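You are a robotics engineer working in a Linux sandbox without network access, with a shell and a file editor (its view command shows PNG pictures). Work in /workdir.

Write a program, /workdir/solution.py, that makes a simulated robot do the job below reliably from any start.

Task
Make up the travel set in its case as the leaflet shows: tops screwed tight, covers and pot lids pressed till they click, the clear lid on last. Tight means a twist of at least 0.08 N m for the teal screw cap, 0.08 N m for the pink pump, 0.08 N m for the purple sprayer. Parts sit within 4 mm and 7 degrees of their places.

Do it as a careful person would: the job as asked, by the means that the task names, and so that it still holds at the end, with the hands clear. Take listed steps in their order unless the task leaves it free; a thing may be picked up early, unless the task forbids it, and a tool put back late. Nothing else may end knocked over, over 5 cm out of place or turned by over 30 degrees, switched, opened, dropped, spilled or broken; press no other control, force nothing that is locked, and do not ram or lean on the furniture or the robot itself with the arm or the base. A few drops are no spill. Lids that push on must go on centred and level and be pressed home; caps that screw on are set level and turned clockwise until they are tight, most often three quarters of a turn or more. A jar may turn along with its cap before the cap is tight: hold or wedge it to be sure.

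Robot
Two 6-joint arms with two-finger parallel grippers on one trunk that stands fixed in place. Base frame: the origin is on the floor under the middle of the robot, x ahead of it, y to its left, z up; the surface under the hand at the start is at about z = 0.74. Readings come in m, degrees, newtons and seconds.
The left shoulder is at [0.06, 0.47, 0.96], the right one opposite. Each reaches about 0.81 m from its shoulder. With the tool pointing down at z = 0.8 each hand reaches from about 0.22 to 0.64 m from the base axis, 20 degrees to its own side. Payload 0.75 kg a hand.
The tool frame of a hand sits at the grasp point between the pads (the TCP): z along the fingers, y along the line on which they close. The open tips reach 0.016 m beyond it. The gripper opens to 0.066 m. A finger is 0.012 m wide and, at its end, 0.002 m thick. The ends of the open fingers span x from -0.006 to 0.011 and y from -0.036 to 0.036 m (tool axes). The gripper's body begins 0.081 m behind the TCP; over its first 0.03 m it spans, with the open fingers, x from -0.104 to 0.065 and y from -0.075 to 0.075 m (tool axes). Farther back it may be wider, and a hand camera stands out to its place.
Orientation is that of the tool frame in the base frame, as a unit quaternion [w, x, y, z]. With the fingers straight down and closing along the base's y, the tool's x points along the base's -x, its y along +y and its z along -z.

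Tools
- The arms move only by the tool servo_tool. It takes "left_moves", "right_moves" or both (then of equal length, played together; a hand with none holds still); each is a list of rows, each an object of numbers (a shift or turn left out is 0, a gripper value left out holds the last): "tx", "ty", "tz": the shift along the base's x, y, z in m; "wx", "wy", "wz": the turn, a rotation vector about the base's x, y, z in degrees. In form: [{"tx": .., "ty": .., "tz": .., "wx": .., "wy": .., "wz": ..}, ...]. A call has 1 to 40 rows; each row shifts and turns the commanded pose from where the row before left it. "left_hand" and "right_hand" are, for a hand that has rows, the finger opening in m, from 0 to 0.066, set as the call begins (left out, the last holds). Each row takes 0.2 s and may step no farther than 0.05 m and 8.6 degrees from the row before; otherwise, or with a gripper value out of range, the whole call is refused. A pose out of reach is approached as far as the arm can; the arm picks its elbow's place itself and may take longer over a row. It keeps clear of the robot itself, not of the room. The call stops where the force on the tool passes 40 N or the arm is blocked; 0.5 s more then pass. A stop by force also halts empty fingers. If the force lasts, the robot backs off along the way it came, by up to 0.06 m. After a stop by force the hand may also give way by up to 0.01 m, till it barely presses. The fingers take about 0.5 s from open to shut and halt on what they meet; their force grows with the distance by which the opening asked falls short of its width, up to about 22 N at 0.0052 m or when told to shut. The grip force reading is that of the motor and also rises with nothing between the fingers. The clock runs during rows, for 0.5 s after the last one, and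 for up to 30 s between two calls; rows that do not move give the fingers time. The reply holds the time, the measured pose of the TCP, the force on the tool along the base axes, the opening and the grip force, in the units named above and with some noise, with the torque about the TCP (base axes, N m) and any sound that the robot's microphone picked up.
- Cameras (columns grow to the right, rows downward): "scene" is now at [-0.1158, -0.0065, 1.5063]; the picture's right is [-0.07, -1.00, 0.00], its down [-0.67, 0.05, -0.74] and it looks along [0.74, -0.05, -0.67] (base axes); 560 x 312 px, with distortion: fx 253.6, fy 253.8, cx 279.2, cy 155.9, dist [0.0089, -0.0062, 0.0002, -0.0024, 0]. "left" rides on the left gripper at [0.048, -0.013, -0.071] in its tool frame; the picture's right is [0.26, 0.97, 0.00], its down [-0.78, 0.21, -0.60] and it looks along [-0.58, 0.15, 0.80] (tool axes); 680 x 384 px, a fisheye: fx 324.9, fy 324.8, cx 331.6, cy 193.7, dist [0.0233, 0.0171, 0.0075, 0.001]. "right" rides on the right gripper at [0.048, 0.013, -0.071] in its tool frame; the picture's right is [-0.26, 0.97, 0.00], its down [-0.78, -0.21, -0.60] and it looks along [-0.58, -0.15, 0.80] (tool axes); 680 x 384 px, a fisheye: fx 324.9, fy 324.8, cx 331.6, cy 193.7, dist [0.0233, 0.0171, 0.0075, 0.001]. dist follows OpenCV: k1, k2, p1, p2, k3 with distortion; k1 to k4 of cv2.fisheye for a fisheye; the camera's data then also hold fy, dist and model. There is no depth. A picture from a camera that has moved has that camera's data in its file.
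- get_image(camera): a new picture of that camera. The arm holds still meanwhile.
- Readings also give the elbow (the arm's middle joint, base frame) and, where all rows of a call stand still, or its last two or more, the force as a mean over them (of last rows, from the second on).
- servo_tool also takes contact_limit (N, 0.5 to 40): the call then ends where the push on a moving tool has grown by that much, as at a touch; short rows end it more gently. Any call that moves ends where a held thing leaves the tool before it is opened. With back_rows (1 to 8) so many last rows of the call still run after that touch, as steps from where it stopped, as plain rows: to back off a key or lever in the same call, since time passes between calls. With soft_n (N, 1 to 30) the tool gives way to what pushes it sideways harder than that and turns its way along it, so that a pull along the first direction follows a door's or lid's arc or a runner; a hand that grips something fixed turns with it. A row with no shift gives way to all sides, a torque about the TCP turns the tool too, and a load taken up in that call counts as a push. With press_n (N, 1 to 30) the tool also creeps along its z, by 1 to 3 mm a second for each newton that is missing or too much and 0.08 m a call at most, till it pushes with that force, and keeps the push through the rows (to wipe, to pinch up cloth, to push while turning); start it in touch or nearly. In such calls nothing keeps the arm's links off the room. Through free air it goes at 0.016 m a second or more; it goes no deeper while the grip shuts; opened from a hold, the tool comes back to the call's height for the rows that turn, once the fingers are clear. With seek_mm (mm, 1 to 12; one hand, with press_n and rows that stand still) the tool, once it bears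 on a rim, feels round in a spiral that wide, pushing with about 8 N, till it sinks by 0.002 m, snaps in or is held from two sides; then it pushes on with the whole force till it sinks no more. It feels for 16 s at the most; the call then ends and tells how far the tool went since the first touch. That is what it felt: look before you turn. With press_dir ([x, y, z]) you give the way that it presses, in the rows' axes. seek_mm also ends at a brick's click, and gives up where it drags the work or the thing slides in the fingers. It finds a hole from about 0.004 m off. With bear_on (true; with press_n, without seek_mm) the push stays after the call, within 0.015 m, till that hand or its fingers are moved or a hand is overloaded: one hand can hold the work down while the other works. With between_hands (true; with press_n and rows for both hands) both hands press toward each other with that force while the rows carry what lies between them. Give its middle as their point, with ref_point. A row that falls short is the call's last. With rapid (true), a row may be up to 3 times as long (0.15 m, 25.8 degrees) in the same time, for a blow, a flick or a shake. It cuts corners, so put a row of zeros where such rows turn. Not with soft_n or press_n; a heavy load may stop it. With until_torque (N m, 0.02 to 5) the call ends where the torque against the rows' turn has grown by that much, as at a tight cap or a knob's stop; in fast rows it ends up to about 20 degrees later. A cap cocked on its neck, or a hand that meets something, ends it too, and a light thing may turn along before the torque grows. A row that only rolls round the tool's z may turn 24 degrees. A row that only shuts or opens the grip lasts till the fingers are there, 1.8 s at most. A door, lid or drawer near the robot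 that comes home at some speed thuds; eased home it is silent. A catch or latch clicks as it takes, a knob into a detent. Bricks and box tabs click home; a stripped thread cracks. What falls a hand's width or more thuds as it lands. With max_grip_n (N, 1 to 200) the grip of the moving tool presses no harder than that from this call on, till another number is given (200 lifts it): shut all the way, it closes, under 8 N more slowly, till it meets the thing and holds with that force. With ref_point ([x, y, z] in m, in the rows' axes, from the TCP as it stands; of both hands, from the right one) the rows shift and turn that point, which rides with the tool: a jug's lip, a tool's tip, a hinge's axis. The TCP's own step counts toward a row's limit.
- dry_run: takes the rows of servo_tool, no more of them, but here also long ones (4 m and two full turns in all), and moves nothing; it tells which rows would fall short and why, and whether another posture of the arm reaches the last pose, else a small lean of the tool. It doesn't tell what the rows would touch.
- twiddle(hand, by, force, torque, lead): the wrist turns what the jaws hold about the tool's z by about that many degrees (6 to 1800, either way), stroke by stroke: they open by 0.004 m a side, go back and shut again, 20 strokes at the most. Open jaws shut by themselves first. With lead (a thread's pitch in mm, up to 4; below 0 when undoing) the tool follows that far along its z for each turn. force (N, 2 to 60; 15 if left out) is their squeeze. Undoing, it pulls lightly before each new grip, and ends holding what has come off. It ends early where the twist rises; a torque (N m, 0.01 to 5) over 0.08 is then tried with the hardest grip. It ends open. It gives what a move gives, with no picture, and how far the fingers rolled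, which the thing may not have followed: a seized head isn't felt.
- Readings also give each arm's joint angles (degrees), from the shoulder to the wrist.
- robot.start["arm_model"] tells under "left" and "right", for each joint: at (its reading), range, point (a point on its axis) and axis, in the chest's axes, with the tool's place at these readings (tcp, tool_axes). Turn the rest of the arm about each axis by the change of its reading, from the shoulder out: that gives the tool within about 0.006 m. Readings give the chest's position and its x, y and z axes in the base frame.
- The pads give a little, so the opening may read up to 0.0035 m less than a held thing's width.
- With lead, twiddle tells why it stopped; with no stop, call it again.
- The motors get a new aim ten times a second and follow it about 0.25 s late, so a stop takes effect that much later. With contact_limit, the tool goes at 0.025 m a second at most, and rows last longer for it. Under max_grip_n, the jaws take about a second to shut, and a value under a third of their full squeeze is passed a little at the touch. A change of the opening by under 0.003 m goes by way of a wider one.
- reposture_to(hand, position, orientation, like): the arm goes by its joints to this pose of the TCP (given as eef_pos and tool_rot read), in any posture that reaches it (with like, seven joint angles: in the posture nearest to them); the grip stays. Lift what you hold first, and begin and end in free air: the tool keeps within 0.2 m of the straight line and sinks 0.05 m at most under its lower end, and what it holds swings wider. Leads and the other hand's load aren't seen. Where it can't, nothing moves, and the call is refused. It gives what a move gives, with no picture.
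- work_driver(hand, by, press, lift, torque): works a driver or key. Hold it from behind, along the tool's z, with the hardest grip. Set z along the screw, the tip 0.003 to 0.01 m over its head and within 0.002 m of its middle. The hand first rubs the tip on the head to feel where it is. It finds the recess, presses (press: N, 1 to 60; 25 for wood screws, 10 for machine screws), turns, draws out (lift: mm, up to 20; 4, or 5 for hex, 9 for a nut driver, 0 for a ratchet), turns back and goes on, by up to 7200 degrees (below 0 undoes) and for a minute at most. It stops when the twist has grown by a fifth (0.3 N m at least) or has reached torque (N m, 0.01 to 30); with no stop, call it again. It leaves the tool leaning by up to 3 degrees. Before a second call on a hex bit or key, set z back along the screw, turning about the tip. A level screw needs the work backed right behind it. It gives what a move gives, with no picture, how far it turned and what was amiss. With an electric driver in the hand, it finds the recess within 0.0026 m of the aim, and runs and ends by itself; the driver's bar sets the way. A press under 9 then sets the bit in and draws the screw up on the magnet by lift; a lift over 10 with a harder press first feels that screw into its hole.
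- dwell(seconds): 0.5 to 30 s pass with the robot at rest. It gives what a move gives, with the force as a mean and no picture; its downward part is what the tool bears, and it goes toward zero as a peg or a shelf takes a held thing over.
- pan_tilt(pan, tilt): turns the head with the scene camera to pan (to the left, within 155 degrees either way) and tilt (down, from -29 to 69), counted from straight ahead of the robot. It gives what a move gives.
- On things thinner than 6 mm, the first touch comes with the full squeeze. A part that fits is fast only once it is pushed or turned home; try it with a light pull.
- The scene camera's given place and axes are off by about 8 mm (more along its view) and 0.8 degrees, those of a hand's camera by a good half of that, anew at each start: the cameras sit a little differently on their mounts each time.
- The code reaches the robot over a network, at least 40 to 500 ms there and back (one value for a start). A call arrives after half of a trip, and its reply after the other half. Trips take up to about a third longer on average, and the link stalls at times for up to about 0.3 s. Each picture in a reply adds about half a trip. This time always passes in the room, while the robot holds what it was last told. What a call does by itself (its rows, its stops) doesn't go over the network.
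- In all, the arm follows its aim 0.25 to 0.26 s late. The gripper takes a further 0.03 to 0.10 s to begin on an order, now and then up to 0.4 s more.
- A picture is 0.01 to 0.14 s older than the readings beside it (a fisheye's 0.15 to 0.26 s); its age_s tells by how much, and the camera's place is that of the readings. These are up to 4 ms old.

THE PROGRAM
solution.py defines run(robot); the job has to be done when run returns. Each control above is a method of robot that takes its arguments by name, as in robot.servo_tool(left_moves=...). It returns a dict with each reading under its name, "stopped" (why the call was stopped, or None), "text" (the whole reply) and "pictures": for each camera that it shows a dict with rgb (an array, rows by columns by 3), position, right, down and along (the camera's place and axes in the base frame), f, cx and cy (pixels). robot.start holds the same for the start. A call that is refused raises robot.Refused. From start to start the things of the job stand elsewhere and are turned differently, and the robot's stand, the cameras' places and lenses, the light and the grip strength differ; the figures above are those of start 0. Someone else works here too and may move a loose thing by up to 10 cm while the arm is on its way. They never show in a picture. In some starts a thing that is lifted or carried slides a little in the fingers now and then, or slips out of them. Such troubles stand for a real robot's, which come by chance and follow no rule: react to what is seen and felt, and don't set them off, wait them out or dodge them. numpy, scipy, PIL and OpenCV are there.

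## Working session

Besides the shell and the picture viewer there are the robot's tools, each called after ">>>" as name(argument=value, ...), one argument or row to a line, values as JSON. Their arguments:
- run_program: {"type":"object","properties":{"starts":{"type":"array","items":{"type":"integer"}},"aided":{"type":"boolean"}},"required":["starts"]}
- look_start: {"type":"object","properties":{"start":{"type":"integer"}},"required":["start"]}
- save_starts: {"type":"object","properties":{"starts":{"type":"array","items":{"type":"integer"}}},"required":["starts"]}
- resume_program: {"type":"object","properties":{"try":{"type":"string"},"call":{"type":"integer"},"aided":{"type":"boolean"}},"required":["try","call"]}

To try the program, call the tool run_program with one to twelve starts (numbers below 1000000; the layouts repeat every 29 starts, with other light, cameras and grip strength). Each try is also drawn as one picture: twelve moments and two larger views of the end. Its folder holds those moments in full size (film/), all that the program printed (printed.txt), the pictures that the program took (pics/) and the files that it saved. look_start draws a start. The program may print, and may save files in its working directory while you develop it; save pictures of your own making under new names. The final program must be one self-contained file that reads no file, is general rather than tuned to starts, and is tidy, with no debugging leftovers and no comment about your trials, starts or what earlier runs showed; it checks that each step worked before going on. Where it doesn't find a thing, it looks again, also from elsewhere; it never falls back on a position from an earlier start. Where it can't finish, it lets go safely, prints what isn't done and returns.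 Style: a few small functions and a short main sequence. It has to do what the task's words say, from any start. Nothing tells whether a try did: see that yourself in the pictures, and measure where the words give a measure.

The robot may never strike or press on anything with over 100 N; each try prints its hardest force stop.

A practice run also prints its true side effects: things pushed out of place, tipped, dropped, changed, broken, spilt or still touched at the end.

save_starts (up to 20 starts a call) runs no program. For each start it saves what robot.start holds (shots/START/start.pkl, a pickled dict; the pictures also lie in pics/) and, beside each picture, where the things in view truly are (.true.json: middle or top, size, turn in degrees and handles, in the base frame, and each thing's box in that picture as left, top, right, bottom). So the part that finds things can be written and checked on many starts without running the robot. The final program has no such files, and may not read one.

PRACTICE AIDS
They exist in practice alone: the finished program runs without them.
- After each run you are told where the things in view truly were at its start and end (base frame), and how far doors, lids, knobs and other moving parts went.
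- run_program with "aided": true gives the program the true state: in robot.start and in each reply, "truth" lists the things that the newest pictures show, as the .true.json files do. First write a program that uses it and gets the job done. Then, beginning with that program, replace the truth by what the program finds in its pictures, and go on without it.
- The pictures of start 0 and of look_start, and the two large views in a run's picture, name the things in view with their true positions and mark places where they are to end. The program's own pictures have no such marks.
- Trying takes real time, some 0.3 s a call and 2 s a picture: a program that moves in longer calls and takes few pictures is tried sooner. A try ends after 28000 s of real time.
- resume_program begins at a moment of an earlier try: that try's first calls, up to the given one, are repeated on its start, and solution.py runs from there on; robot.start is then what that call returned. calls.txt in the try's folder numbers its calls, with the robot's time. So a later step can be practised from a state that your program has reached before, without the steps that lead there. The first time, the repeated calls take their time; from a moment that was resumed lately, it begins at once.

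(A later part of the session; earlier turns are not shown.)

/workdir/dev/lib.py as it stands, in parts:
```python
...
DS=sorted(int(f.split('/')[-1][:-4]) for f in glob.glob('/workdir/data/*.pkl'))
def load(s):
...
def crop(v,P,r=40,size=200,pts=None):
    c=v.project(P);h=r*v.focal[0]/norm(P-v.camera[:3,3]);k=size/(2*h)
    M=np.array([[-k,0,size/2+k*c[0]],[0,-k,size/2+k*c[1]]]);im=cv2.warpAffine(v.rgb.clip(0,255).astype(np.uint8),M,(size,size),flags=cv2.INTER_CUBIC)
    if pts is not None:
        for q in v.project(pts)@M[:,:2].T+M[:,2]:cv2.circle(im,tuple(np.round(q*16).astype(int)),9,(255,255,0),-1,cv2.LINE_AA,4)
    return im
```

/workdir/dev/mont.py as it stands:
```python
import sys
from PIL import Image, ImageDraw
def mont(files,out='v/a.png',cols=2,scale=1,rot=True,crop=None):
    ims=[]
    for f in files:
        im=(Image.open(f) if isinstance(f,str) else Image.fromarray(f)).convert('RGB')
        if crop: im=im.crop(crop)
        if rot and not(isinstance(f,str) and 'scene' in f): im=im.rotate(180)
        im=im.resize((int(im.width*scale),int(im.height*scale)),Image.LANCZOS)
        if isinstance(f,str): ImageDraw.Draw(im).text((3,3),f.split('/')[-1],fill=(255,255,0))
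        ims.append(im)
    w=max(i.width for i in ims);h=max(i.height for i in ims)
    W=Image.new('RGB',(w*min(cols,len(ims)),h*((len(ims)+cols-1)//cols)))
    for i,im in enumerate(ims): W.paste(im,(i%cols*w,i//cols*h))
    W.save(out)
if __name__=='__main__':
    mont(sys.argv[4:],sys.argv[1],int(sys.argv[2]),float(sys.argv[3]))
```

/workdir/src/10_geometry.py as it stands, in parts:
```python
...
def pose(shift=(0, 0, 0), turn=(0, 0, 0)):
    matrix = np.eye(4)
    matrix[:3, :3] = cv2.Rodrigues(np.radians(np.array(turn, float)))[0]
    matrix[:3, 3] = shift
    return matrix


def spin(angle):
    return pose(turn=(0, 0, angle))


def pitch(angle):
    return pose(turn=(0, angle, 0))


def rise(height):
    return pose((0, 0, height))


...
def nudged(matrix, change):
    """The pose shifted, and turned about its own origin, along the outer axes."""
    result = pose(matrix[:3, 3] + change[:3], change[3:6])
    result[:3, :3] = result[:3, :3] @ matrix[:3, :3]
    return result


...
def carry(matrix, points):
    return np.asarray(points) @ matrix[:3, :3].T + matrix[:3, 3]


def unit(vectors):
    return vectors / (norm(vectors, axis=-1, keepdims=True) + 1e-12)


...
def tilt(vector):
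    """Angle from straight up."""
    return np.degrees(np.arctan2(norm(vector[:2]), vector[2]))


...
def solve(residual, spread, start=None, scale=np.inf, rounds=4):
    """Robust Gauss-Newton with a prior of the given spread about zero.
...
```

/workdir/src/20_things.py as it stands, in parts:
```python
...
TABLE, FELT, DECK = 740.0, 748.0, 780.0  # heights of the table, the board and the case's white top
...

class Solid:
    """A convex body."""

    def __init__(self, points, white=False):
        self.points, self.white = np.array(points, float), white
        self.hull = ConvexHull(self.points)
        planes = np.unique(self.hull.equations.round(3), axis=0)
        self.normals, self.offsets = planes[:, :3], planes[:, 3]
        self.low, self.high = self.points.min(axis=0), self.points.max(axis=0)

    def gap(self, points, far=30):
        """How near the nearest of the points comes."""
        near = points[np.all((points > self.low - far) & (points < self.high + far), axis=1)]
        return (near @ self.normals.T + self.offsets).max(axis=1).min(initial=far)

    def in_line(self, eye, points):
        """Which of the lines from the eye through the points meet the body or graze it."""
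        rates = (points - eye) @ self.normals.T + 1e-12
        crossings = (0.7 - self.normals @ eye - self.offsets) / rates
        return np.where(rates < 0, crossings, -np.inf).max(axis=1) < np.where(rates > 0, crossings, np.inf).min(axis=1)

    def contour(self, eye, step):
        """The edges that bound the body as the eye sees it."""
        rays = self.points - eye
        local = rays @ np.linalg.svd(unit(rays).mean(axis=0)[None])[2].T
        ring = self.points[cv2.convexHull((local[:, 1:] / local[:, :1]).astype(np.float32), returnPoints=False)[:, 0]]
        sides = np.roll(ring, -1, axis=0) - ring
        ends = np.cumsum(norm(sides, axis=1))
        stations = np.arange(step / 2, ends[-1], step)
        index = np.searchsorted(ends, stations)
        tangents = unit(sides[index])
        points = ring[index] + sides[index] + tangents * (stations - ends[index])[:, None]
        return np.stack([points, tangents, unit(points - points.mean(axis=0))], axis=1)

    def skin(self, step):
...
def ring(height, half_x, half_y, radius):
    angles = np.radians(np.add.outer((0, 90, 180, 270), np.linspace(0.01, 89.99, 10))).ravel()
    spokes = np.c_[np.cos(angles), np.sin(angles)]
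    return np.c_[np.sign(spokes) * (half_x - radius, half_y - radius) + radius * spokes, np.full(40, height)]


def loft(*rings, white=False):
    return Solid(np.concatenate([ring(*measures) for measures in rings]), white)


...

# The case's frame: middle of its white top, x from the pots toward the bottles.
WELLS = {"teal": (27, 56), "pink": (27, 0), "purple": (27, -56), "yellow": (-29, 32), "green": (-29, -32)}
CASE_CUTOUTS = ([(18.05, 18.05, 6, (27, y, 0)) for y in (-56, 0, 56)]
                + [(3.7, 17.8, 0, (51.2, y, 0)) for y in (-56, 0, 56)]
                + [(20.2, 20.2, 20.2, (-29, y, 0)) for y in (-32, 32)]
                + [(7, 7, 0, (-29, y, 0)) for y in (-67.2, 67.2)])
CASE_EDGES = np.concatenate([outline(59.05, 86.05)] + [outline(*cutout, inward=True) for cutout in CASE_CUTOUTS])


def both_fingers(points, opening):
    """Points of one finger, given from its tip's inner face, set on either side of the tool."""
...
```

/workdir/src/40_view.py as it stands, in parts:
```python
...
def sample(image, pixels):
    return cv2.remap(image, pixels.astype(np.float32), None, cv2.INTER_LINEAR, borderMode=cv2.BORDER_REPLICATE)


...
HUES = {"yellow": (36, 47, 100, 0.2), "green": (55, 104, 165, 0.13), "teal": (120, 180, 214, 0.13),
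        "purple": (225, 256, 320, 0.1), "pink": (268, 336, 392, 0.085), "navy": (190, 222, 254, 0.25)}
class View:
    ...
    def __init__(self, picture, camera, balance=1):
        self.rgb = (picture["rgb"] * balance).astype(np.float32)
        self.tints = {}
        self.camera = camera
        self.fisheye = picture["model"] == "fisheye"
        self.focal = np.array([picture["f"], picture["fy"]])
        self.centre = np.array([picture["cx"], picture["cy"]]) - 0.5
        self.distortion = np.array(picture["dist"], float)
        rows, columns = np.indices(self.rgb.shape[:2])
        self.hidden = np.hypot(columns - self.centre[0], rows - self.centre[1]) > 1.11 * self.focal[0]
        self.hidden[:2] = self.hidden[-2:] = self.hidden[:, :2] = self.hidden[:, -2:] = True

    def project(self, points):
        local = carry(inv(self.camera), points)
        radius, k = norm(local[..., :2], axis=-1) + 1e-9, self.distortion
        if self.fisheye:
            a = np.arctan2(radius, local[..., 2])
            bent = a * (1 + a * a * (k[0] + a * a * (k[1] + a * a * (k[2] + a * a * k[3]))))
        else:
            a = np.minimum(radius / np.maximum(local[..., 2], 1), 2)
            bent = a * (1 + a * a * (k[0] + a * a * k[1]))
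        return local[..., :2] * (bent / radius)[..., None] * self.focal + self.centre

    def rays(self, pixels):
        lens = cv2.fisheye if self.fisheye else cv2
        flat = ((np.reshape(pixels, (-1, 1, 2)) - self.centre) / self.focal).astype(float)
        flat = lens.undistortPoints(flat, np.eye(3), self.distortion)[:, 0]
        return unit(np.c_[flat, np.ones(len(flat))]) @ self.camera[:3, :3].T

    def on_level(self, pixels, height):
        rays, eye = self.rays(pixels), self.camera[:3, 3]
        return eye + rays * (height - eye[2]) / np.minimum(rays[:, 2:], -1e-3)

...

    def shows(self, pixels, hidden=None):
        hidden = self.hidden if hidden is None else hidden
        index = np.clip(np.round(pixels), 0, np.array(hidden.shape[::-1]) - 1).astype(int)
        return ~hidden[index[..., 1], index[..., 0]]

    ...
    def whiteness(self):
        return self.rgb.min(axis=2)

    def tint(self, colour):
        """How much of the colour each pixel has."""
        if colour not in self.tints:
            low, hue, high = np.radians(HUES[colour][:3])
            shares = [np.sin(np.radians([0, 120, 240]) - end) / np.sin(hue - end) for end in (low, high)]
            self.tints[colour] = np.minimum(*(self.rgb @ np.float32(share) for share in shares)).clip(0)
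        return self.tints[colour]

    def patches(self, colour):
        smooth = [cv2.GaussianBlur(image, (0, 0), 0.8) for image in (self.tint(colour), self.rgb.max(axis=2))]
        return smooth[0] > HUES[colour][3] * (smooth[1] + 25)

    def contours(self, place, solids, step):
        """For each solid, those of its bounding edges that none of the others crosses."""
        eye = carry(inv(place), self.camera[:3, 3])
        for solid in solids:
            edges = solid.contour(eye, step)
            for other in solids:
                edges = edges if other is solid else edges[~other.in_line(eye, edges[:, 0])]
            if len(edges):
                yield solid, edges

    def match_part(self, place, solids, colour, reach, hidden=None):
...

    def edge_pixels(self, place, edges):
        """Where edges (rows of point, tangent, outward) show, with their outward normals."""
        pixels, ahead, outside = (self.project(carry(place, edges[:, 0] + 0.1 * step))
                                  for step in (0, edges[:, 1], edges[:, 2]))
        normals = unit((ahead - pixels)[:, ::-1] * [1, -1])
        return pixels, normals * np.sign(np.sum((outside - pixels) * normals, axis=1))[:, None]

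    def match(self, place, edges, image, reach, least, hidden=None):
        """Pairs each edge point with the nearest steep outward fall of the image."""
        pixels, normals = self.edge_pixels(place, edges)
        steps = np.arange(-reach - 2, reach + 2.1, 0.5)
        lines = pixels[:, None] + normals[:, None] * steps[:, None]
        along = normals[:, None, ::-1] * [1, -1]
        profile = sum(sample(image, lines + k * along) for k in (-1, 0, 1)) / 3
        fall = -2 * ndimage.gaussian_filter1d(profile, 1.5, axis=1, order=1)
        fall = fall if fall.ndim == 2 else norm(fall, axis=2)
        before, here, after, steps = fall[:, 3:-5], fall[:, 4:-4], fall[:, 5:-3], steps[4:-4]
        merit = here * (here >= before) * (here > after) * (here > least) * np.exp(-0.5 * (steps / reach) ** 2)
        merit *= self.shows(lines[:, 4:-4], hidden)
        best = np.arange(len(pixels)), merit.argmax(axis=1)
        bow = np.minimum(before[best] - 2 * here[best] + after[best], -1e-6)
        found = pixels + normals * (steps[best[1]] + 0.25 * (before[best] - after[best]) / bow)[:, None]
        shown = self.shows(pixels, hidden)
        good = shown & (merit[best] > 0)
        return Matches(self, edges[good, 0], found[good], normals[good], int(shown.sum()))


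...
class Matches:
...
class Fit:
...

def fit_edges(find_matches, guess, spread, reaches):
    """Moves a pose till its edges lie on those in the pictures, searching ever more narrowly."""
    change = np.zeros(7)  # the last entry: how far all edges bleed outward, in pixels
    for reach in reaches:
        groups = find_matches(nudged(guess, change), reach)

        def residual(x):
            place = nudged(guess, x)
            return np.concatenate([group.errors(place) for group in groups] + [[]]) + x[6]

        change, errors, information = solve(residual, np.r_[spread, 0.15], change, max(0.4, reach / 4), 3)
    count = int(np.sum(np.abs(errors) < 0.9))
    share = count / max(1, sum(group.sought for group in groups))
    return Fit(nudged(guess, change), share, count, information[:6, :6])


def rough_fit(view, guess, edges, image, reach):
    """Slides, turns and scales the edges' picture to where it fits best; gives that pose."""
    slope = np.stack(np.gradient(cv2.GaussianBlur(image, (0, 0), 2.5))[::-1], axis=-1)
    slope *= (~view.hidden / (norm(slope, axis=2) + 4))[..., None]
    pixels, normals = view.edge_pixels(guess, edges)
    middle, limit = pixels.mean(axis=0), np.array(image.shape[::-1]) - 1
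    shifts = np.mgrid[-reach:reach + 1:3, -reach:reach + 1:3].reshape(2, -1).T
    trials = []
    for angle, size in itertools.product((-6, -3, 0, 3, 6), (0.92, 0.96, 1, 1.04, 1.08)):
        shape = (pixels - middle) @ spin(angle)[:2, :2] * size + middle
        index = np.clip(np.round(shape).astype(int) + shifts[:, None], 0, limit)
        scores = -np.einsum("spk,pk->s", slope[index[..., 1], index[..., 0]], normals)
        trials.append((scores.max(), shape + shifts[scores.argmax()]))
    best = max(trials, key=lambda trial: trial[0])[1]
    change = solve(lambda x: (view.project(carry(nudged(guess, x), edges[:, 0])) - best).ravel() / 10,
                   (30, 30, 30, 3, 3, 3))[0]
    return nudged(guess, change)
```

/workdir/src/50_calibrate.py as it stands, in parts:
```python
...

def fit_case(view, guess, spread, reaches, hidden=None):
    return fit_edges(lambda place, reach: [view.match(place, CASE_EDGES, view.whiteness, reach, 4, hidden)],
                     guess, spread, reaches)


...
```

View /workdir/v/a.png

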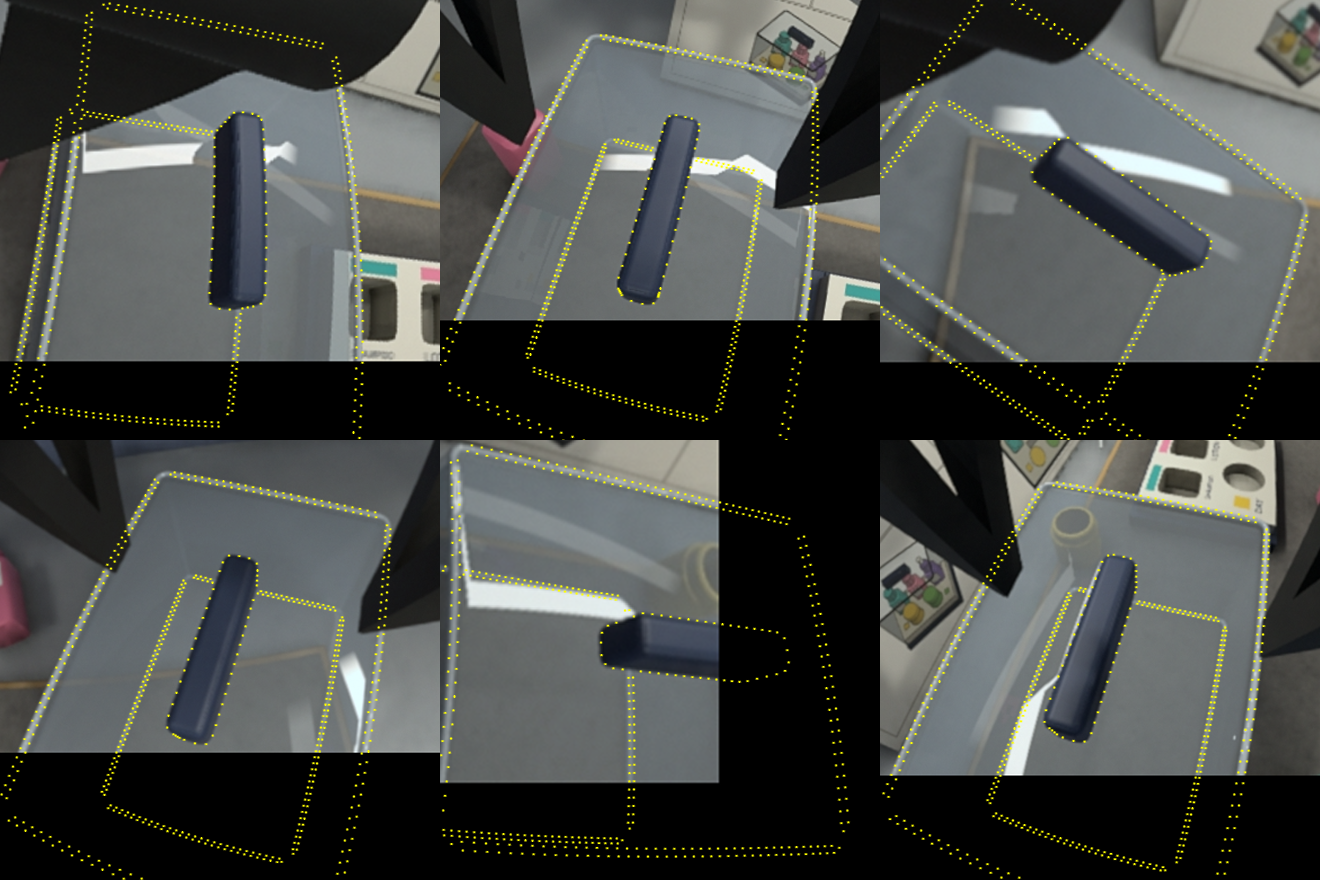

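```bash
cd /workdir && python - <<'E'
s=open('src/20_things.py').read()
a=s.index('class Solid:');b=s.index('# The case\'s frame')
s=s[:a]+'''class Solid:
    """A convex body. Its shade is 1 if it is white, -1 if it is dark and 0 if it has its part's colour."""

    def __init__(self, points, shade=0):
        self.points, self.shade = np.array(points, float), shade
        self.hull = ConvexHull(self.points)
        planes = np.unique(self.hull.equations.round(4), axis=0)
        self.normals, self.offsets = planes[:, :3], planes[:, 3]
        self.low, self.high = self.points.min(axis=0), self.points.max(axis=0)
        self.middle, self.radius = (self.low + self.high) / 2, norm(self.high - self.low) / 2

    def gap(self, points, far=20):
        """How near the nearest of the points comes."""
        near = points[np.all((points > self.low - far) & (points < self.high + far), axis=1)]
        return (near @ self.normals.T + self.offsets).max(axis=1).min(initial=far)

    def met(self, eye, points, margin):
        """At what share of their length the lines from the eye to the points enter the body (inf if never)."""
        lines, shares = points - eye, np.full(len(points), np.inf)
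        near = norm(self.middle - eye) ** 2 - (unit(lines) @ (self.middle - eye)) ** 2 < (self.radius + 1) ** 2
        rates = lines[near] @ self.normals.T + 1e-12
        crossings = (margin - self.normals @ eye - self.offsets) / rates
        enter, leave = np.where(rates < 0, crossings, 0).max(axis=1), np.where(rates > 0, crossings, np.inf).min(axis=1)
        shares[near] = np.where(enter < leave, enter, np.inf)
        return shares

'''+s[s.index('    def contour('):s.index('def loft(')]+'''def loft(*rings, shade=0):
    return Solid(np.concatenate([ring(*measures) for measures in rings]), shade)


def drum(radius, bottom, top, shade=0):
    return loft((bottom, radius, radius, radius), (top, radius, radius, radius), shade=shade)


def box(*spans):
    return Solid(list(itertools.product(*spans)))


def rims(half_x, half_y, height):
    """The bright beads round the clear lid."""
    return [Solid(carry(spin(90 * side) @ pose((out, 0, height), (90, 0, 0)), drum(1.2, 6 - half, half - 6).points[::4]), 1)
            for side, (out, half) in enumerate([(half_x, half_y), (half_y, half_x)] * 2)]


@dataclass(eq=False)
class Kind:
    """A sort of part. Its frame has z along its axis, from the rim that it is set down with."""
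    solids: list  # what shows of it
    grips: list  # height, width there, step of the directions from which it can be gripped there
    lead: float  # from this height over its seat it must go straight down
    entry: float  # at this height the close fit begins
    slack: float = 0  # this much is left to be screwed or pressed
    period: int = 0  # the turn after which it is the same; 0 if it is round
    tilts: tuple = (0, 90, 180)  # at which it can rest
    shell: list = None  # the room it takes up, if that is more than shows

    @property
    def bodies(self):
        return self.shell or self.solids

    @property
    def middle(self):
        return self.solids[0].middle

    @cached_property
    def skin(self):
        return np.concatenate([solid.skin(max(7, solid.radius / 6)) for solid in self.bodies])

    def resting(self, spot, angle, yaw):
        """Its pose when it rests with its middle over the spot."""
        turned = spin(yaw) @ pitch(angle) @ pose(-self.middle)
        return pose(spot) @ rise(-carry(turned, self.skin)[:, 2].min()) @ turned


BOTTLE = Kind([loft((0, 16.6, 16.6, 5.4), (1.5, 17.4, 17.4, 6.2), (61.7, 17.4, 17.4, 6.2), (64.8, 16.4, 16.4, 6.7)),
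               drum(8.7, 64.8, 84)], [(50, 35, 90), (77, 17.5, 15)], 26, 26, period=360, tilts=(0, 90))
CAP = Kind([drum(12.9, 0, 17.9)], [(11, 26, 15)], 15, 15, 6)
PUMP = Kind([drum(12.9, 0, 17.5), drum(9.6, 17.5, 24.3), drum(6.5, 30.5, 40.8, 1), drum(1.6, -47.8, 0, 1)],
            [(10, 26, 15)], 63, 15, 6, tilts=(88, 105))
COVER = Kind([loft((0, 12.85, 12.85, 12.85), (26, 12.85, 12.85, 12.85), (28, 11.5, 11.5, 11.5))], [(17, 26, 15)], 24, 7, 1.5)
POT = Kind([drum(19.6, 0, 30.5), drum(16.7, 30.5, 39.6)], [(24.5, 39, 15)], 14, 14)
POT_LID = Kind([drum(19.7, 0, 15.8)], [(10.5, 39, 15)], 9, 9, 1.5)
CLEAR_LID = Kind([loft((116.6, 33.8, 5.7, 3), (118.2, 34.8, 6.7, 3.8), (134.3, 34.8, 6.7, 3.8), (135.9, 33.8, 5.7, 3), shade=-1)]
                 + rims(88.5, 61.45, 114.3) + rims(88.5, 61.45, 3.3), [(128, 13.5, 180)], 112, 18, period=180, tilts=(0,),
                 shell=[box((-90, 90), (-63, 63), (0, 116.5)), box((-35, 35), (-6.7, 6.7), (116.5, 136))])


@dataclass(eq=False)
class Part:
    name: str
    colour: str
    kind: Kind
    seat: np.ndarray  # where it belongs, in the case's frame
    place: np.ndarray = None  # where it is, if that is known
    seated: bool = False


def leaflet():
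    """The parts in the order of the leaflet's steps. The bottles' labels face the pots."""
    square, circular = {"teal": 56, "pink": 0, "purple": -56}, {"yellow": 32, "green": -32}
    steps = [(colour, "bottle", BOTTLE, (27, y, -26)) for colour, y in square.items()]
    steps += [("teal", "screw cap", CAP, (27, 56, 43)), ("pink", "pump", PUMP, (27, 0, 43)), ("purple", "sprayer", PUMP, (27, -56, 43))]
    steps += [(colour, "cover", COVER, (27, square[colour], 60.5)) for colour in ("pink", "purple")]
    steps += [(colour, "pot", POT, (-29, y, -14)) for colour, y in circular.items()]
    steps += [(colour, "pot lid", POT_LID, (-29, y, 17)) for colour, y in circular.items()]
    return ([Part(f"{colour} {name}", colour, kind, pose(at, (0, 0, 180))) for colour, name, kind, at in steps]
            + [Part("clear lid", "navy", CLEAR_LID, pose((0, 0, -18), (0, 0, 90)))])


'''+s[b:]
s=s.replace('''WELLS = {"teal": (27, 56), "pink": (27, 0), "purple": (27, -56), "yellow": (-29, 32), "green": (-29, -32)}\n''','')
s=s.replace('''for cutout in CASE_CUTOUTS])
''','''for cutout in CASE_CUTOUTS])
CASE_BODIES = [box((-59, 59), (-86, 86), (-18, 0)), box((-65, 65), (-92, 92), (-32, -18))]
BOARD_HALVES, RACK = (155, 380), box((112, 144), (-342, -228), (0, 55))  # the felt board and the wooden rack on it
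''')
open('src/20_things.py','w').write(s)

s=open('src/40_view.py').read()
a=s.index('    def patches(');b=s.index('    def edge_pixels')
s=s[:a]+'''    def patches(self, colour):
        smooth = [cv2.GaussianBlur(image, (0, 0), 0.8) for image in (self.tint(colour), self.brightness)]
        return smooth[0] > HUES[colour][3] * (smooth[1] + 25)

    def contours(self, place, solids):
        """For each solid, those of its bounding edges that none of the others crosses."""
        eye = carry(inv(place), self.eye)
        for solid in solids:
            edges = solid.contour(eye, max(1.2, solid.radius / 20))
            for other in solids:
                edges = edges if other is solid else edges[np.isinf(other.met(eye, edges[:, 0], 0.7))]
            yield solid, edges

'''+s[b:]
s=s.replace("        self.camera = camera\n","        self.camera, self.eye = camera, camera[:3, 3]\n")
s=s.replace("local = carry(inv(self.camera), points)","local = (points - self.eye) @ self.camera[:3, :3]")
s=s.replace('''        rays, eye = self.rays(pixels), self.camera[:3, 3]
        return eye + rays * (height - eye[2])''','''        rays = self.rays(pixels)
        return self.eye + rays * (height - self.eye[2])''')
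s=s.replace('''        return self.rgb.min(axis=2)
''','''        return np.minimum.reduce(cv2.split(self.rgb))

    @cached_property
    def brightness(self):
        return np.maximum.reduce(cv2.split(self.rgb))
''')
s=s.replace('''        pixels, normals = self.edge_pixels(place, edges)
        steps =''','''        pixels, normals = self.edge_pixels(place, edges)
        if not len(edges):
            return Matches(self, edges[:, 0], pixels, normals, 0)
        steps =''')
s=s.replace("reach, least, hidden=None)","reach, least)").replace("4:-4], hidden)","4:-4])").replace("self.shows(pixels, hidden)","self.shows(pixels)")
s=s.replace('''    def shows(self, pixels, hidden=None):
        hidden = self.hidden if hidden is None else hidden
        index = np.clip(np.round(pixels), 0, np.array(hidden.shape[::-1]) - 1).astype(int)
        return ~hidden[''','''    def shows(self, pixels):
        index = np.clip(np.round(pixels), 0, np.array(self.hidden.shape[::-1]) - 1).astype(int)
        return ~self.hidden[''')
s=s.replace("np.abs(errors) < 0.9","np.abs(errors) < max(0.9, 0.45 * reach)")
open('src/40_view.py','w').write(s)
s=open('src/50_calibrate.py').read()
s=s.replace("reaches, hidden=None)","reaches)").replace("reach, 4, hidden)],\n                     guess","reach, 4)], guess")
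open('src/50_calibrate.py','w').write(s)
E
cat > src/60_scene.py <<'E'
# ---------------------------------------------------------------- what is where

class Scene:
    """What is known of the things on the table."""

    def __init__(self, case):
        self.case, self.board = case, case @ pose((-40, 0, FELT - DECK))
        self.parts, self.furniture = leaflet(), []

    def place_of(self, part):
        return self.case @ part.seat if part.seated else part.place

    def bodies(self, but=None):
        """Pose and solid of everything that stands on the table."""
        things = [(self.case, CASE_BODIES), (self.board, [RACK]), (np.eye(4), self.furniture)][but is CASE_BODIES:]
        things += [(self.place_of(part), part.kind.bodies) for part in self.parts if part is not but and part.place is not None]
        return [(place, solid) for place, solids in things for solid in solids]

    def floor(self, points, margin=0):
        """The height of the table or the board under the points."""
        on_board = np.all(np.abs(carry(inv(self.board), points)[..., :2]) < np.add(BOARD_HALVES, margin), axis=-1)
        return np.where(on_board, FELT, TABLE)

    def in_sight(self, view, points, but):
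        seen = view.shows(view.project(points))
        for place, solid in self.bodies(but):
            seen[seen] = solid.met(local(place, view.eye), local(place, points[seen]), 0.5) > 1
        return seen

    def fit_case(self, view, guess, spread, reaches):
        def find(place, reach):
            edges = CASE_EDGES[self.in_sight(view, carry(self.case, CASE_EDGES[:, 0]), CASE_BODIES)]
            return [view.match(place, edges, view.whiteness, reach, 4)]

        return fit_edges(find, guess, spread, reaches)

    def fit(self, part, views, guess, spread, reaches, pivot=None):
        """Fits a part's pose to the pictures. The spread holds for the pivot's frame, else for its middle."""
        pivot = pose(carry(guess, part.kind.middle)) if pivot is None else pivot

        def find(place, reach):
            matches = []
            for view in views:
                solids, edges = zip(*view.contours(place, part.kind.solids))
                seen = self.in_sight(view, carry(place, np.concatenate(edges)[:, 0]), part)
                for solid, own, shown in zip(solids, edges, np.split(seen, np.cumsum([len(own) for own in edges]))):
                    image = solid.shade * view.whiteness if solid.shade else view.tint(part.colour)
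                    matches.append(view.match(place, own[shown], image, reach, 2))
            return matches

        return fit_edges(find, guess, spread, reaches, pivot)

    def fit_resting(self, part, views, guess, reaches):
        """Fits a part that rests somewhere. A small one that is nearly upright stands flat."""
        fit = self.fit(part, views, guess, (8, 8, 5, 8, 8, 15), reaches)
        axis = fit.place[:3, 2]
        if part.kind is not CLEAR_LID and abs(axis[2]) > 0.993:
            flat = nudged(fit.place, np.r_[0, 0, 0, np.degrees(np.cross(axis, (0, 0, axis[2])))])
            return self.fit(part, views, flat, (3, 3, 3, 0.01, 0.01, 3), reaches[-2:])
        return fit

    def guesses(self, kind, view, blob):
        """The resting poses whose silhouettes are most like the blob."""
        corner, size = np.reshape(cv2.boundingRect(blob), (2, 2)) + [[-20], [40]]
        wanted = cv2.fillPoly(np.zeros(size[::-1], np.uint8), [blob - corner])
        middle, trials = np.argwhere(wanted).mean(axis=0)[::-1] + corner, []
        for angle in kind.tilts:
            rest = kind.resting((0, 0, 0), angle, 0)
            height = carry(rest, kind.middle)[2]
            on_case = CASE_BODIES[0].gap(local(self.case, view.on_level(middle, DECK + height)) - (0, 0, height + 1)) < 0
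            level = DECK if on_case else self.floor(view.on_level(middle, FELT + height)[0])
            spot = view.on_level(middle, level + height)[0] - (0, 0, height)
            for yaw in range(0, 360 if angle % 180 else {BOTTLE: 90, CLEAR_LID: 180}.get(kind, 1), 15 if angle else 6):
                place, drawn = pose(spot, (0, 0, yaw)) @ rest, np.zeros_like(wanted)
                for solid in kind.solids[:1 if kind.shell else 2]:
                    pixels = np.round(view.project(carry(place, solid.points)) - corner)
                    cv2.fillConvexPoly(drawn, cv2.convexHull(pixels.astype(np.int32)), 1)
                trials.append((np.sum(drawn & wanted) / np.sum(drawn | wanted), place))
        chosen = []
        for likeness, place in sorted(trials, key=lambda trial: -trial[0]):
            if likeness > max(0.66, max(trial[0] for trial in trials) - 0.14):
                if all(place[:3, 2] @ other[:3, 2] < 0.5 for other in chosen):
                    chosen.append(place)
        return chosen[:5]

    def nearest_views(self, part, views, place, count):
        middle = carry(place, [part.kind.middle])
        return sorted((view for view in views if self.in_sight(view, middle, part)[0]), key=lambda view: norm(view.eye - middle))[:count]

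    def blobs(self, views, colour):
        """The patches of a colour that no known thing accounts for, the largest first."""
        found = []
        for view in views:
            mask = cv2.morphologyEx((view.patches(colour) & ~view.hidden).astype(np.uint8), cv2.MORPH_OPEN, np.ones((2, 2)))
            for blob in cv2.findContours(mask, cv2.RETR_EXTERNAL, cv2.CHAIN_APPROX_SIMPLE)[0]:
                if cv2.contourArea(blob) > 150:
                    found.append((view, blob[:, 0]))
        return sorted(found, key=lambda pair: -cv2.contourArea(pair[1]))

    def recognise(self, parts, views):
        """Looks for parts of one colour in the pictures and notes the poses of those that show."""
        finds = []
        for view, blob in self.blobs(views, parts[0].colour):
            known = [fit.place @ pose(part.kind.middle) for fit, part in finds if fit.share > 0.8]
            known += [self.place_of(part) @ pose(part.kind.middle) for part in self.parts
                      if part.colour == parts[0].colour and part.place is not None]
            if any(cv2.pointPolygonTest(blob, view.project(place[:3, 3]), True) > -3 for place in known):
                continue
            for part in parts:
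                for guess in self.guesses(part.kind, view, blob):
                    witnesses = self.nearest_views(part, views, guess, 4)
                    if len(witnesses) > 1:
                        finds.append((self.fit_resting(part, witnesses, guess, (12, 8, 5, 3, 3)), part))
        taken = []
        for fit, part in sorted(finds, key=lambda find: -find[0].share):
            middle = carry(fit.place, part.kind.middle)
            if part.place is None and fit.share > 0.6 and all(norm(middle - other) > 20 for other in taken):
                part.place = fit.place
                taken.append(middle)
        return finds


E
python - <<'E'
s=open('/workdir/src/40_view.py').read()
a=s.index('def fit_edges');b=s.index('def rough_fit')
s=s[:a]+'''def fit_edges(find_matches, guess, spread, reaches, pivot=None):
    """Moves a pose about a pivot till its edges lie on those in the pictures, searching ever more narrowly."""
    pivot = pose(guess[:3, 3]) if pivot is None else pivot
    offset = inv(pivot) @ guess
    change = np.zeros(7)  # the last entry: how far all edges bleed outward, in pixels

    def moved(x):
        return pivot @ pose(x[:3], x[3:6]) @ offset

    def residual(x):
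        place = moved(x)
        return np.concatenate([group.errors(place) for group in groups] + [[]]) + x[6]

    for reach in reaches:
        groups = [group for group in find_matches(moved(change), reach) if group.sought]
        change, errors, information = solve(residual, np.r_[spread, 0.15], change, max(0.4, reach / 4), 3)
    count = int(np.sum(np.abs(errors) < max(0.9, 0.45 * reaches[-1])))
    return Fit(moved(change), count / max(1, sum(group.sought for group in groups)), count, information[:6, :6])


'''+s[b:]
open('/workdir/src/40_view.py','w').write(s)
s=open('/workdir/src/10_geometry.py').read()
s=s.replace('''def unit(''','''def local(matrix, points):
    """The points as seen from the pose."""
    return (points - matrix[:3, 3]) @ matrix[:3, :3]


def unit(''')
open('/workdir/src/10_geometry.py','w').write(s)
E
cat >> dev/lib.py <<'E'
TN={'teal bottle':'teal travel bottle','pink bottle':'pink travel bottle','purple bottle':'purple travel bottle','pink cover':'pink pump cover','purple cover':'purple sprayer cover','yellow pot':'yellow travel pot','green pot':'green travel pot','clear lid':'clear case lid'}
def tn(p): return TN.get(p.name,p.name)
def mid(p,P=None):
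    z=p.kind.skin[:,2];return carry(p.place if P is None else P,(0,0,(z.min()+z.max())/2))
E
cat > dev/b3.py <<'E'
exec(open('dev/lib.py').read())
import time
for s in ([int(x) for x in sys.argv[1:]] or DS):
    V,case,T,sv,A=load(s);sc=Scene(case);vs=[v for v in V if v.tag=='survey'];t0=time.time();out=[];mn=1
    for col in('navy','teal','pink','purple','yellow','green'):
        ps=[p for p in sc.parts if p.colour==col];F=sc.recognise(ps,vs)
        for p in ps:
            t=T[tn(p)];c=sorted([(round(f.share,2),round(norm(mid(p,f.place)-t['c'])),round(tilt(f.place[:,2]))) for f,q in F if q is p],reverse=True)[:4]
            if p.place is None:out.append(f"  MISSING {p.name} {t['c']} {c}");continue
            e=mid(p)-t['c'];tl=tilt(p.place[:,2]);dt=abs(tl-t['tilt'])
            if p.kind in(CAP,COVER,POT_LID):dt=min(dt,abs(180-tl-t['tilt']))
            if norm(e)>3.5 or dt>7 or c[0][0]<.75:out.append(f"  {p.name} {e} tilt {t['tilt']} {c}")
    print(s,'%.0fs'%(time.time()-t0),*out,sep='\n' if out else ' ')
E
python dev/b3.py 18 13
```

```text
Traceback (most recent call last):
  File "/workdir/dev/b3.py", line 6, in <module>
    ps=[p for p in sc.parts if p.colour==col];F=sc.recognise(ps,vs)
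                                                ~~~~~~~~~~~~^^^^^^^
  File "/workdir/src/60_scene.py", line 110, in recognise
    for guess in self.guesses(part.kind, view, blob):
                 ~~~~~~~~~~~~^^^^^^^^^^^^^^^^^^^^^^^
  File "/workdir/src/60_scene.py", line 65, in guesses
    wanted = cv2.fillPoly(np.zeros(size[::-1], np.uint8), [blob - corner])
cv2.error: OpenCV(4.12.0) :-1: error: (-5:Bad argument) in function 'fillPoly'
> Overload resolution failed:
>  - fillPoly() missing required argument 'color' (pos 3)
>  - fillPoly() missing required argument 'color' (pos 3)
```

```bash
cd /workdir && sed -i 's/\[blob - corner\])/[blob - corner], 1)/' src/60_scene.py && export OMP_NUM_THREADS=1 OPENBLAS_NUM_THREADS=1 && (python dev/b3.py 0 1 6 8 9 > v/o1 2>&1 & python dev/b3.py 13 14 16 18 21 25 > v/o2 2>&1; wait; cat v/o1 v/o2)
```

```text
0
7s
  MISSING clear lid [579. 266. 816.] []
  pink bottle [-0.17  0.31  0.32] tilt 0 [(0.71, 0, 0), (0.32, 18, 76), (0.28, 28, 100)]
  MISSING green pot lid [ 639. -117.  756.] [(0.69, 319, 180), (0.69, 319, 0), (0.45, 320, 95), (0.44, 320, 84)]
1
4s
  MISSING clear lid [450. 433. 814.] []
  MISSING pink cover [ 600. -296.  762.] [(0.81, 176, 107), (0.75, 176, 75), (0.68, 176, 144), (0.58, 177, 118)]
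6
8s
  MISSING clear lid [527. 415. 816.] []
  MISSING teal screw cap [ 609. -219.  754.] []
8
7s
  MISSING clear lid [540. 275. 816.] []
  MISSING yellow pot [609. 150. 768.] [(0.65, 421, 0), (0.59, 2, 0), (0.55, 3, 170), (0.54, 421, 180)]
  green pot lid [-3.26 -1.48  4.32] tilt 23 [(0.73, 6, 76), (0.7, 6, 102), (0.69, 313, 180), (0.69, 313, 0)]
9
6s
  MISSING clear lid [518. 450. 816.] []
  MISSING pink pump [ 601. -168.  760.] [(0.4, 166, 96), (0.33, 145, 88), (0.25, 167, 103), (0.25, 143, 86)]
13
8s
  MISSING clear lid [512. 390. 816.] []
14
7s
  MISSING clear lid [520. 255. 816.] []
16
7s
  MISSING clear lid [464. 315. 816.] []
  MISSING teal bottle [367. 380. 790.] []
  yellow pot [-1.07 10.25 -8.1 ] tilt 21 [(0.69, 655, 0), (0.64, 13, 18), (0.63, 655, 180), (0.63, 12, 167)]
18
7s
  MISSING clear lid [515. 437. 816.] []
  MISSING teal screw cap [ 647. -262.  752.] []
21
9s
  MISSING clear lid [564. 521. 814.] []
  purple cover [ 1.48 -1.49 -4.79] tilt 0 [(0.94, 5, 180), (0.94, 4, 0), (0.68, 5, 100), (0.67, 3, 80)]
  yellow pot lid [ 1.63 -1.75 -3.92] tilt 17 [(0.92, 5, 163), (0.92, 5, 17), (0.67, 646, 180), (0.67, 646, 0)]
  green pot lid [ 0.71  0.84 -0.86] tilt 0 [(0.76, 1, 153), (0.76, 1, 26), (0.76, 1, 26), (0.75, 2, 26)]
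25
7s
  MISSING clear lid [638. 342. 816.] []
```

```bash
cd /workdir && cat > dev/b4.py <<'E'
exec(open('dev/lib.py').read())
ims=[]
for s,n in ((0,'green pot lid'),(1,'pink pump cover'),(6,'teal screw cap'),(8,'yellow travel pot'),(8,'green pot lid'),(9,'pink pump'),(16,'teal travel bottle'),(16,'yellow travel pot')):
    V,case,T,sv,A=load(s);c=T[n]['c']
    vs=sorted([v for v in V if v.tag=='survey' and v.shows(v.project(c))],key=lambda v:norm(v.eye-c))[:4]
    vc=sorted([v for v in V if v.tag=='cal' and v.shows(v.project(c))],key=lambda v:norm(v.eye-c))[:4]
    Z=[np.zeros((130,130,3),np.uint8)]*4
    ims+=([crop(v,c,60,130) for v in vs]+Z)[:4]+([crop(v,c,60,130) for v in vc]+Z)[:4]+[crop(sv,c,60,130)[::-1,::-1].copy()]
    h=T['clear case lid']['c']+(0,0,62)
    print(s,[sample(v.rgb,v.project(h)[None,None])[0,0].round().astype(int).tolist() for v in V if v.tag=='survey' and v.shows(v.project(h))][:5])
mont(ims,'v/a.png',9,1,False)
E
python dev/b4.py
```

```text
0 [[86, 90, 107]]
1 [[37, 45, 64]]
6 [[43, 51, 69], [64, 70, 89], [82, 86, 98]]
8 [[58, 66, 85], [88, 94, 109], [66, 75, 93]]
8 [[58, 66, 85], [88, 94, 109], [66, 75, 93]]
9 [[38, 45, 61], [47, 54, 72], [63, 68, 81]]
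16 [[61, 72, 95], [94, 101, 117], [77, 86, 107]]
16 [[61, 72, 95], [94, 101, 117], [77, 86, 107]]
```

View /workdir/v/a.png

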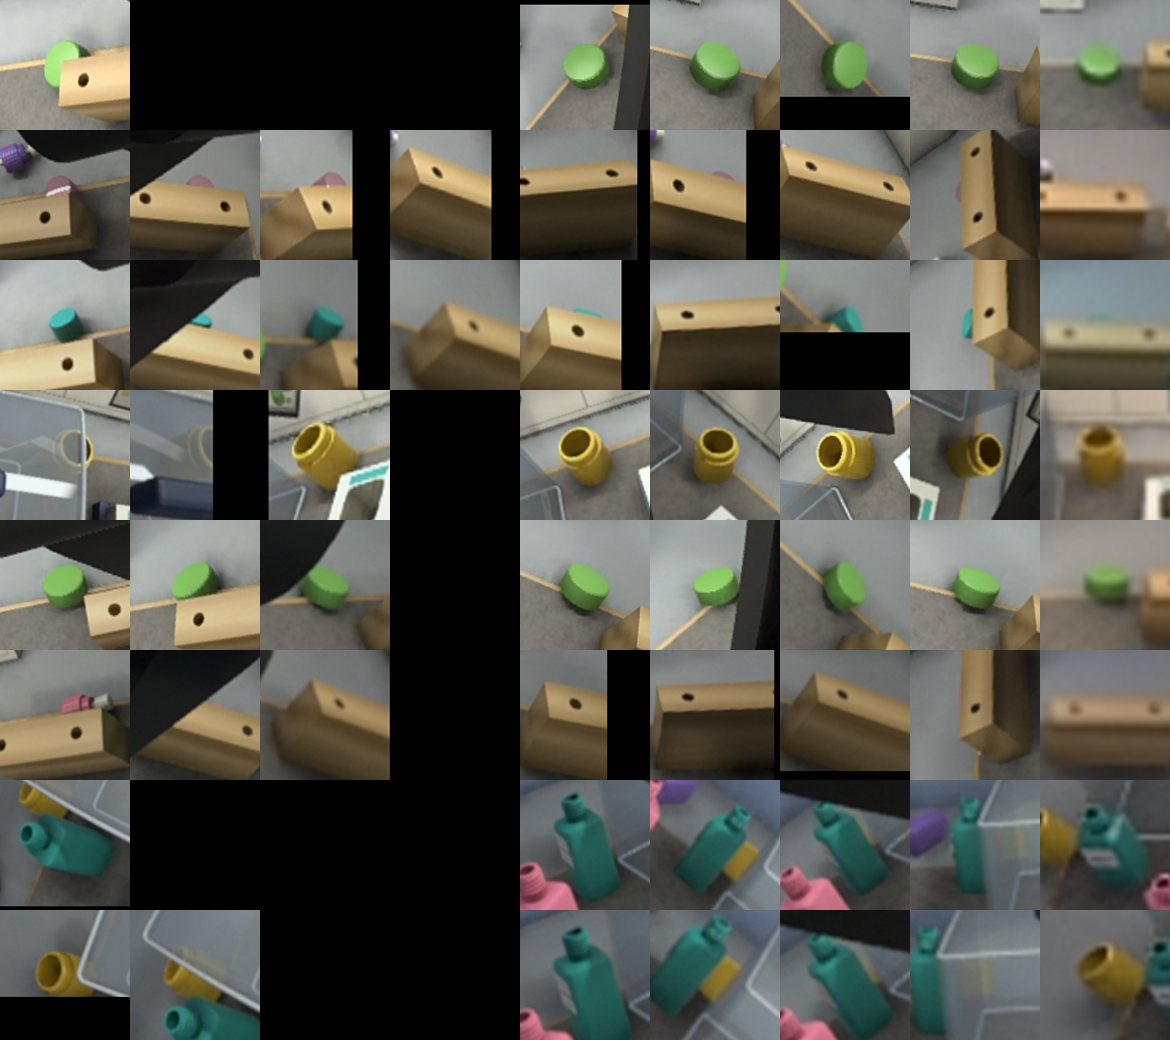

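```bash
cd /workdir && cat > dev/b5.py <<'E'
exec(open('dev/lib.py').read())
ims=[]
for s in (0,1,6,9,13,21):
    V,case,T,sv,A=load(s);c=carry(case,(80,-285,22))
    vs=sorted([v for v in V if v.tag=='survey' and v.shows(v.project(c))],key=lambda v:norm(v.eye-c))[:2]
    for v,z in zip(vs+vs,(22,22,-32,-32)):
        g=np.mgrid[160:0:-.6,-190:-400:-.6,z:z+1].squeeze().transpose(1,2,0);im=sample(v.rgb,v.project(carry(case,g))).clip(0,255).astype(np.uint8)
        for x in(50,100):im[int((160-x)/.6),::4]=(255,0,0)
        for y in(-230,-340,-380):im[::4,int((-190-y)/.6)]=(255,0,0)
        for n,t in T.items():
            p=local(case,t['c']);cv2.circle(im,(int((-190-p[1])/.6),int((160-p[0])/.6)),3,(0,255,255),-1)
        ims.append(im)
mont(ims,'v/a.png',4,.9,False)
E
python dev/b5.py
```

```text
(no output)
```

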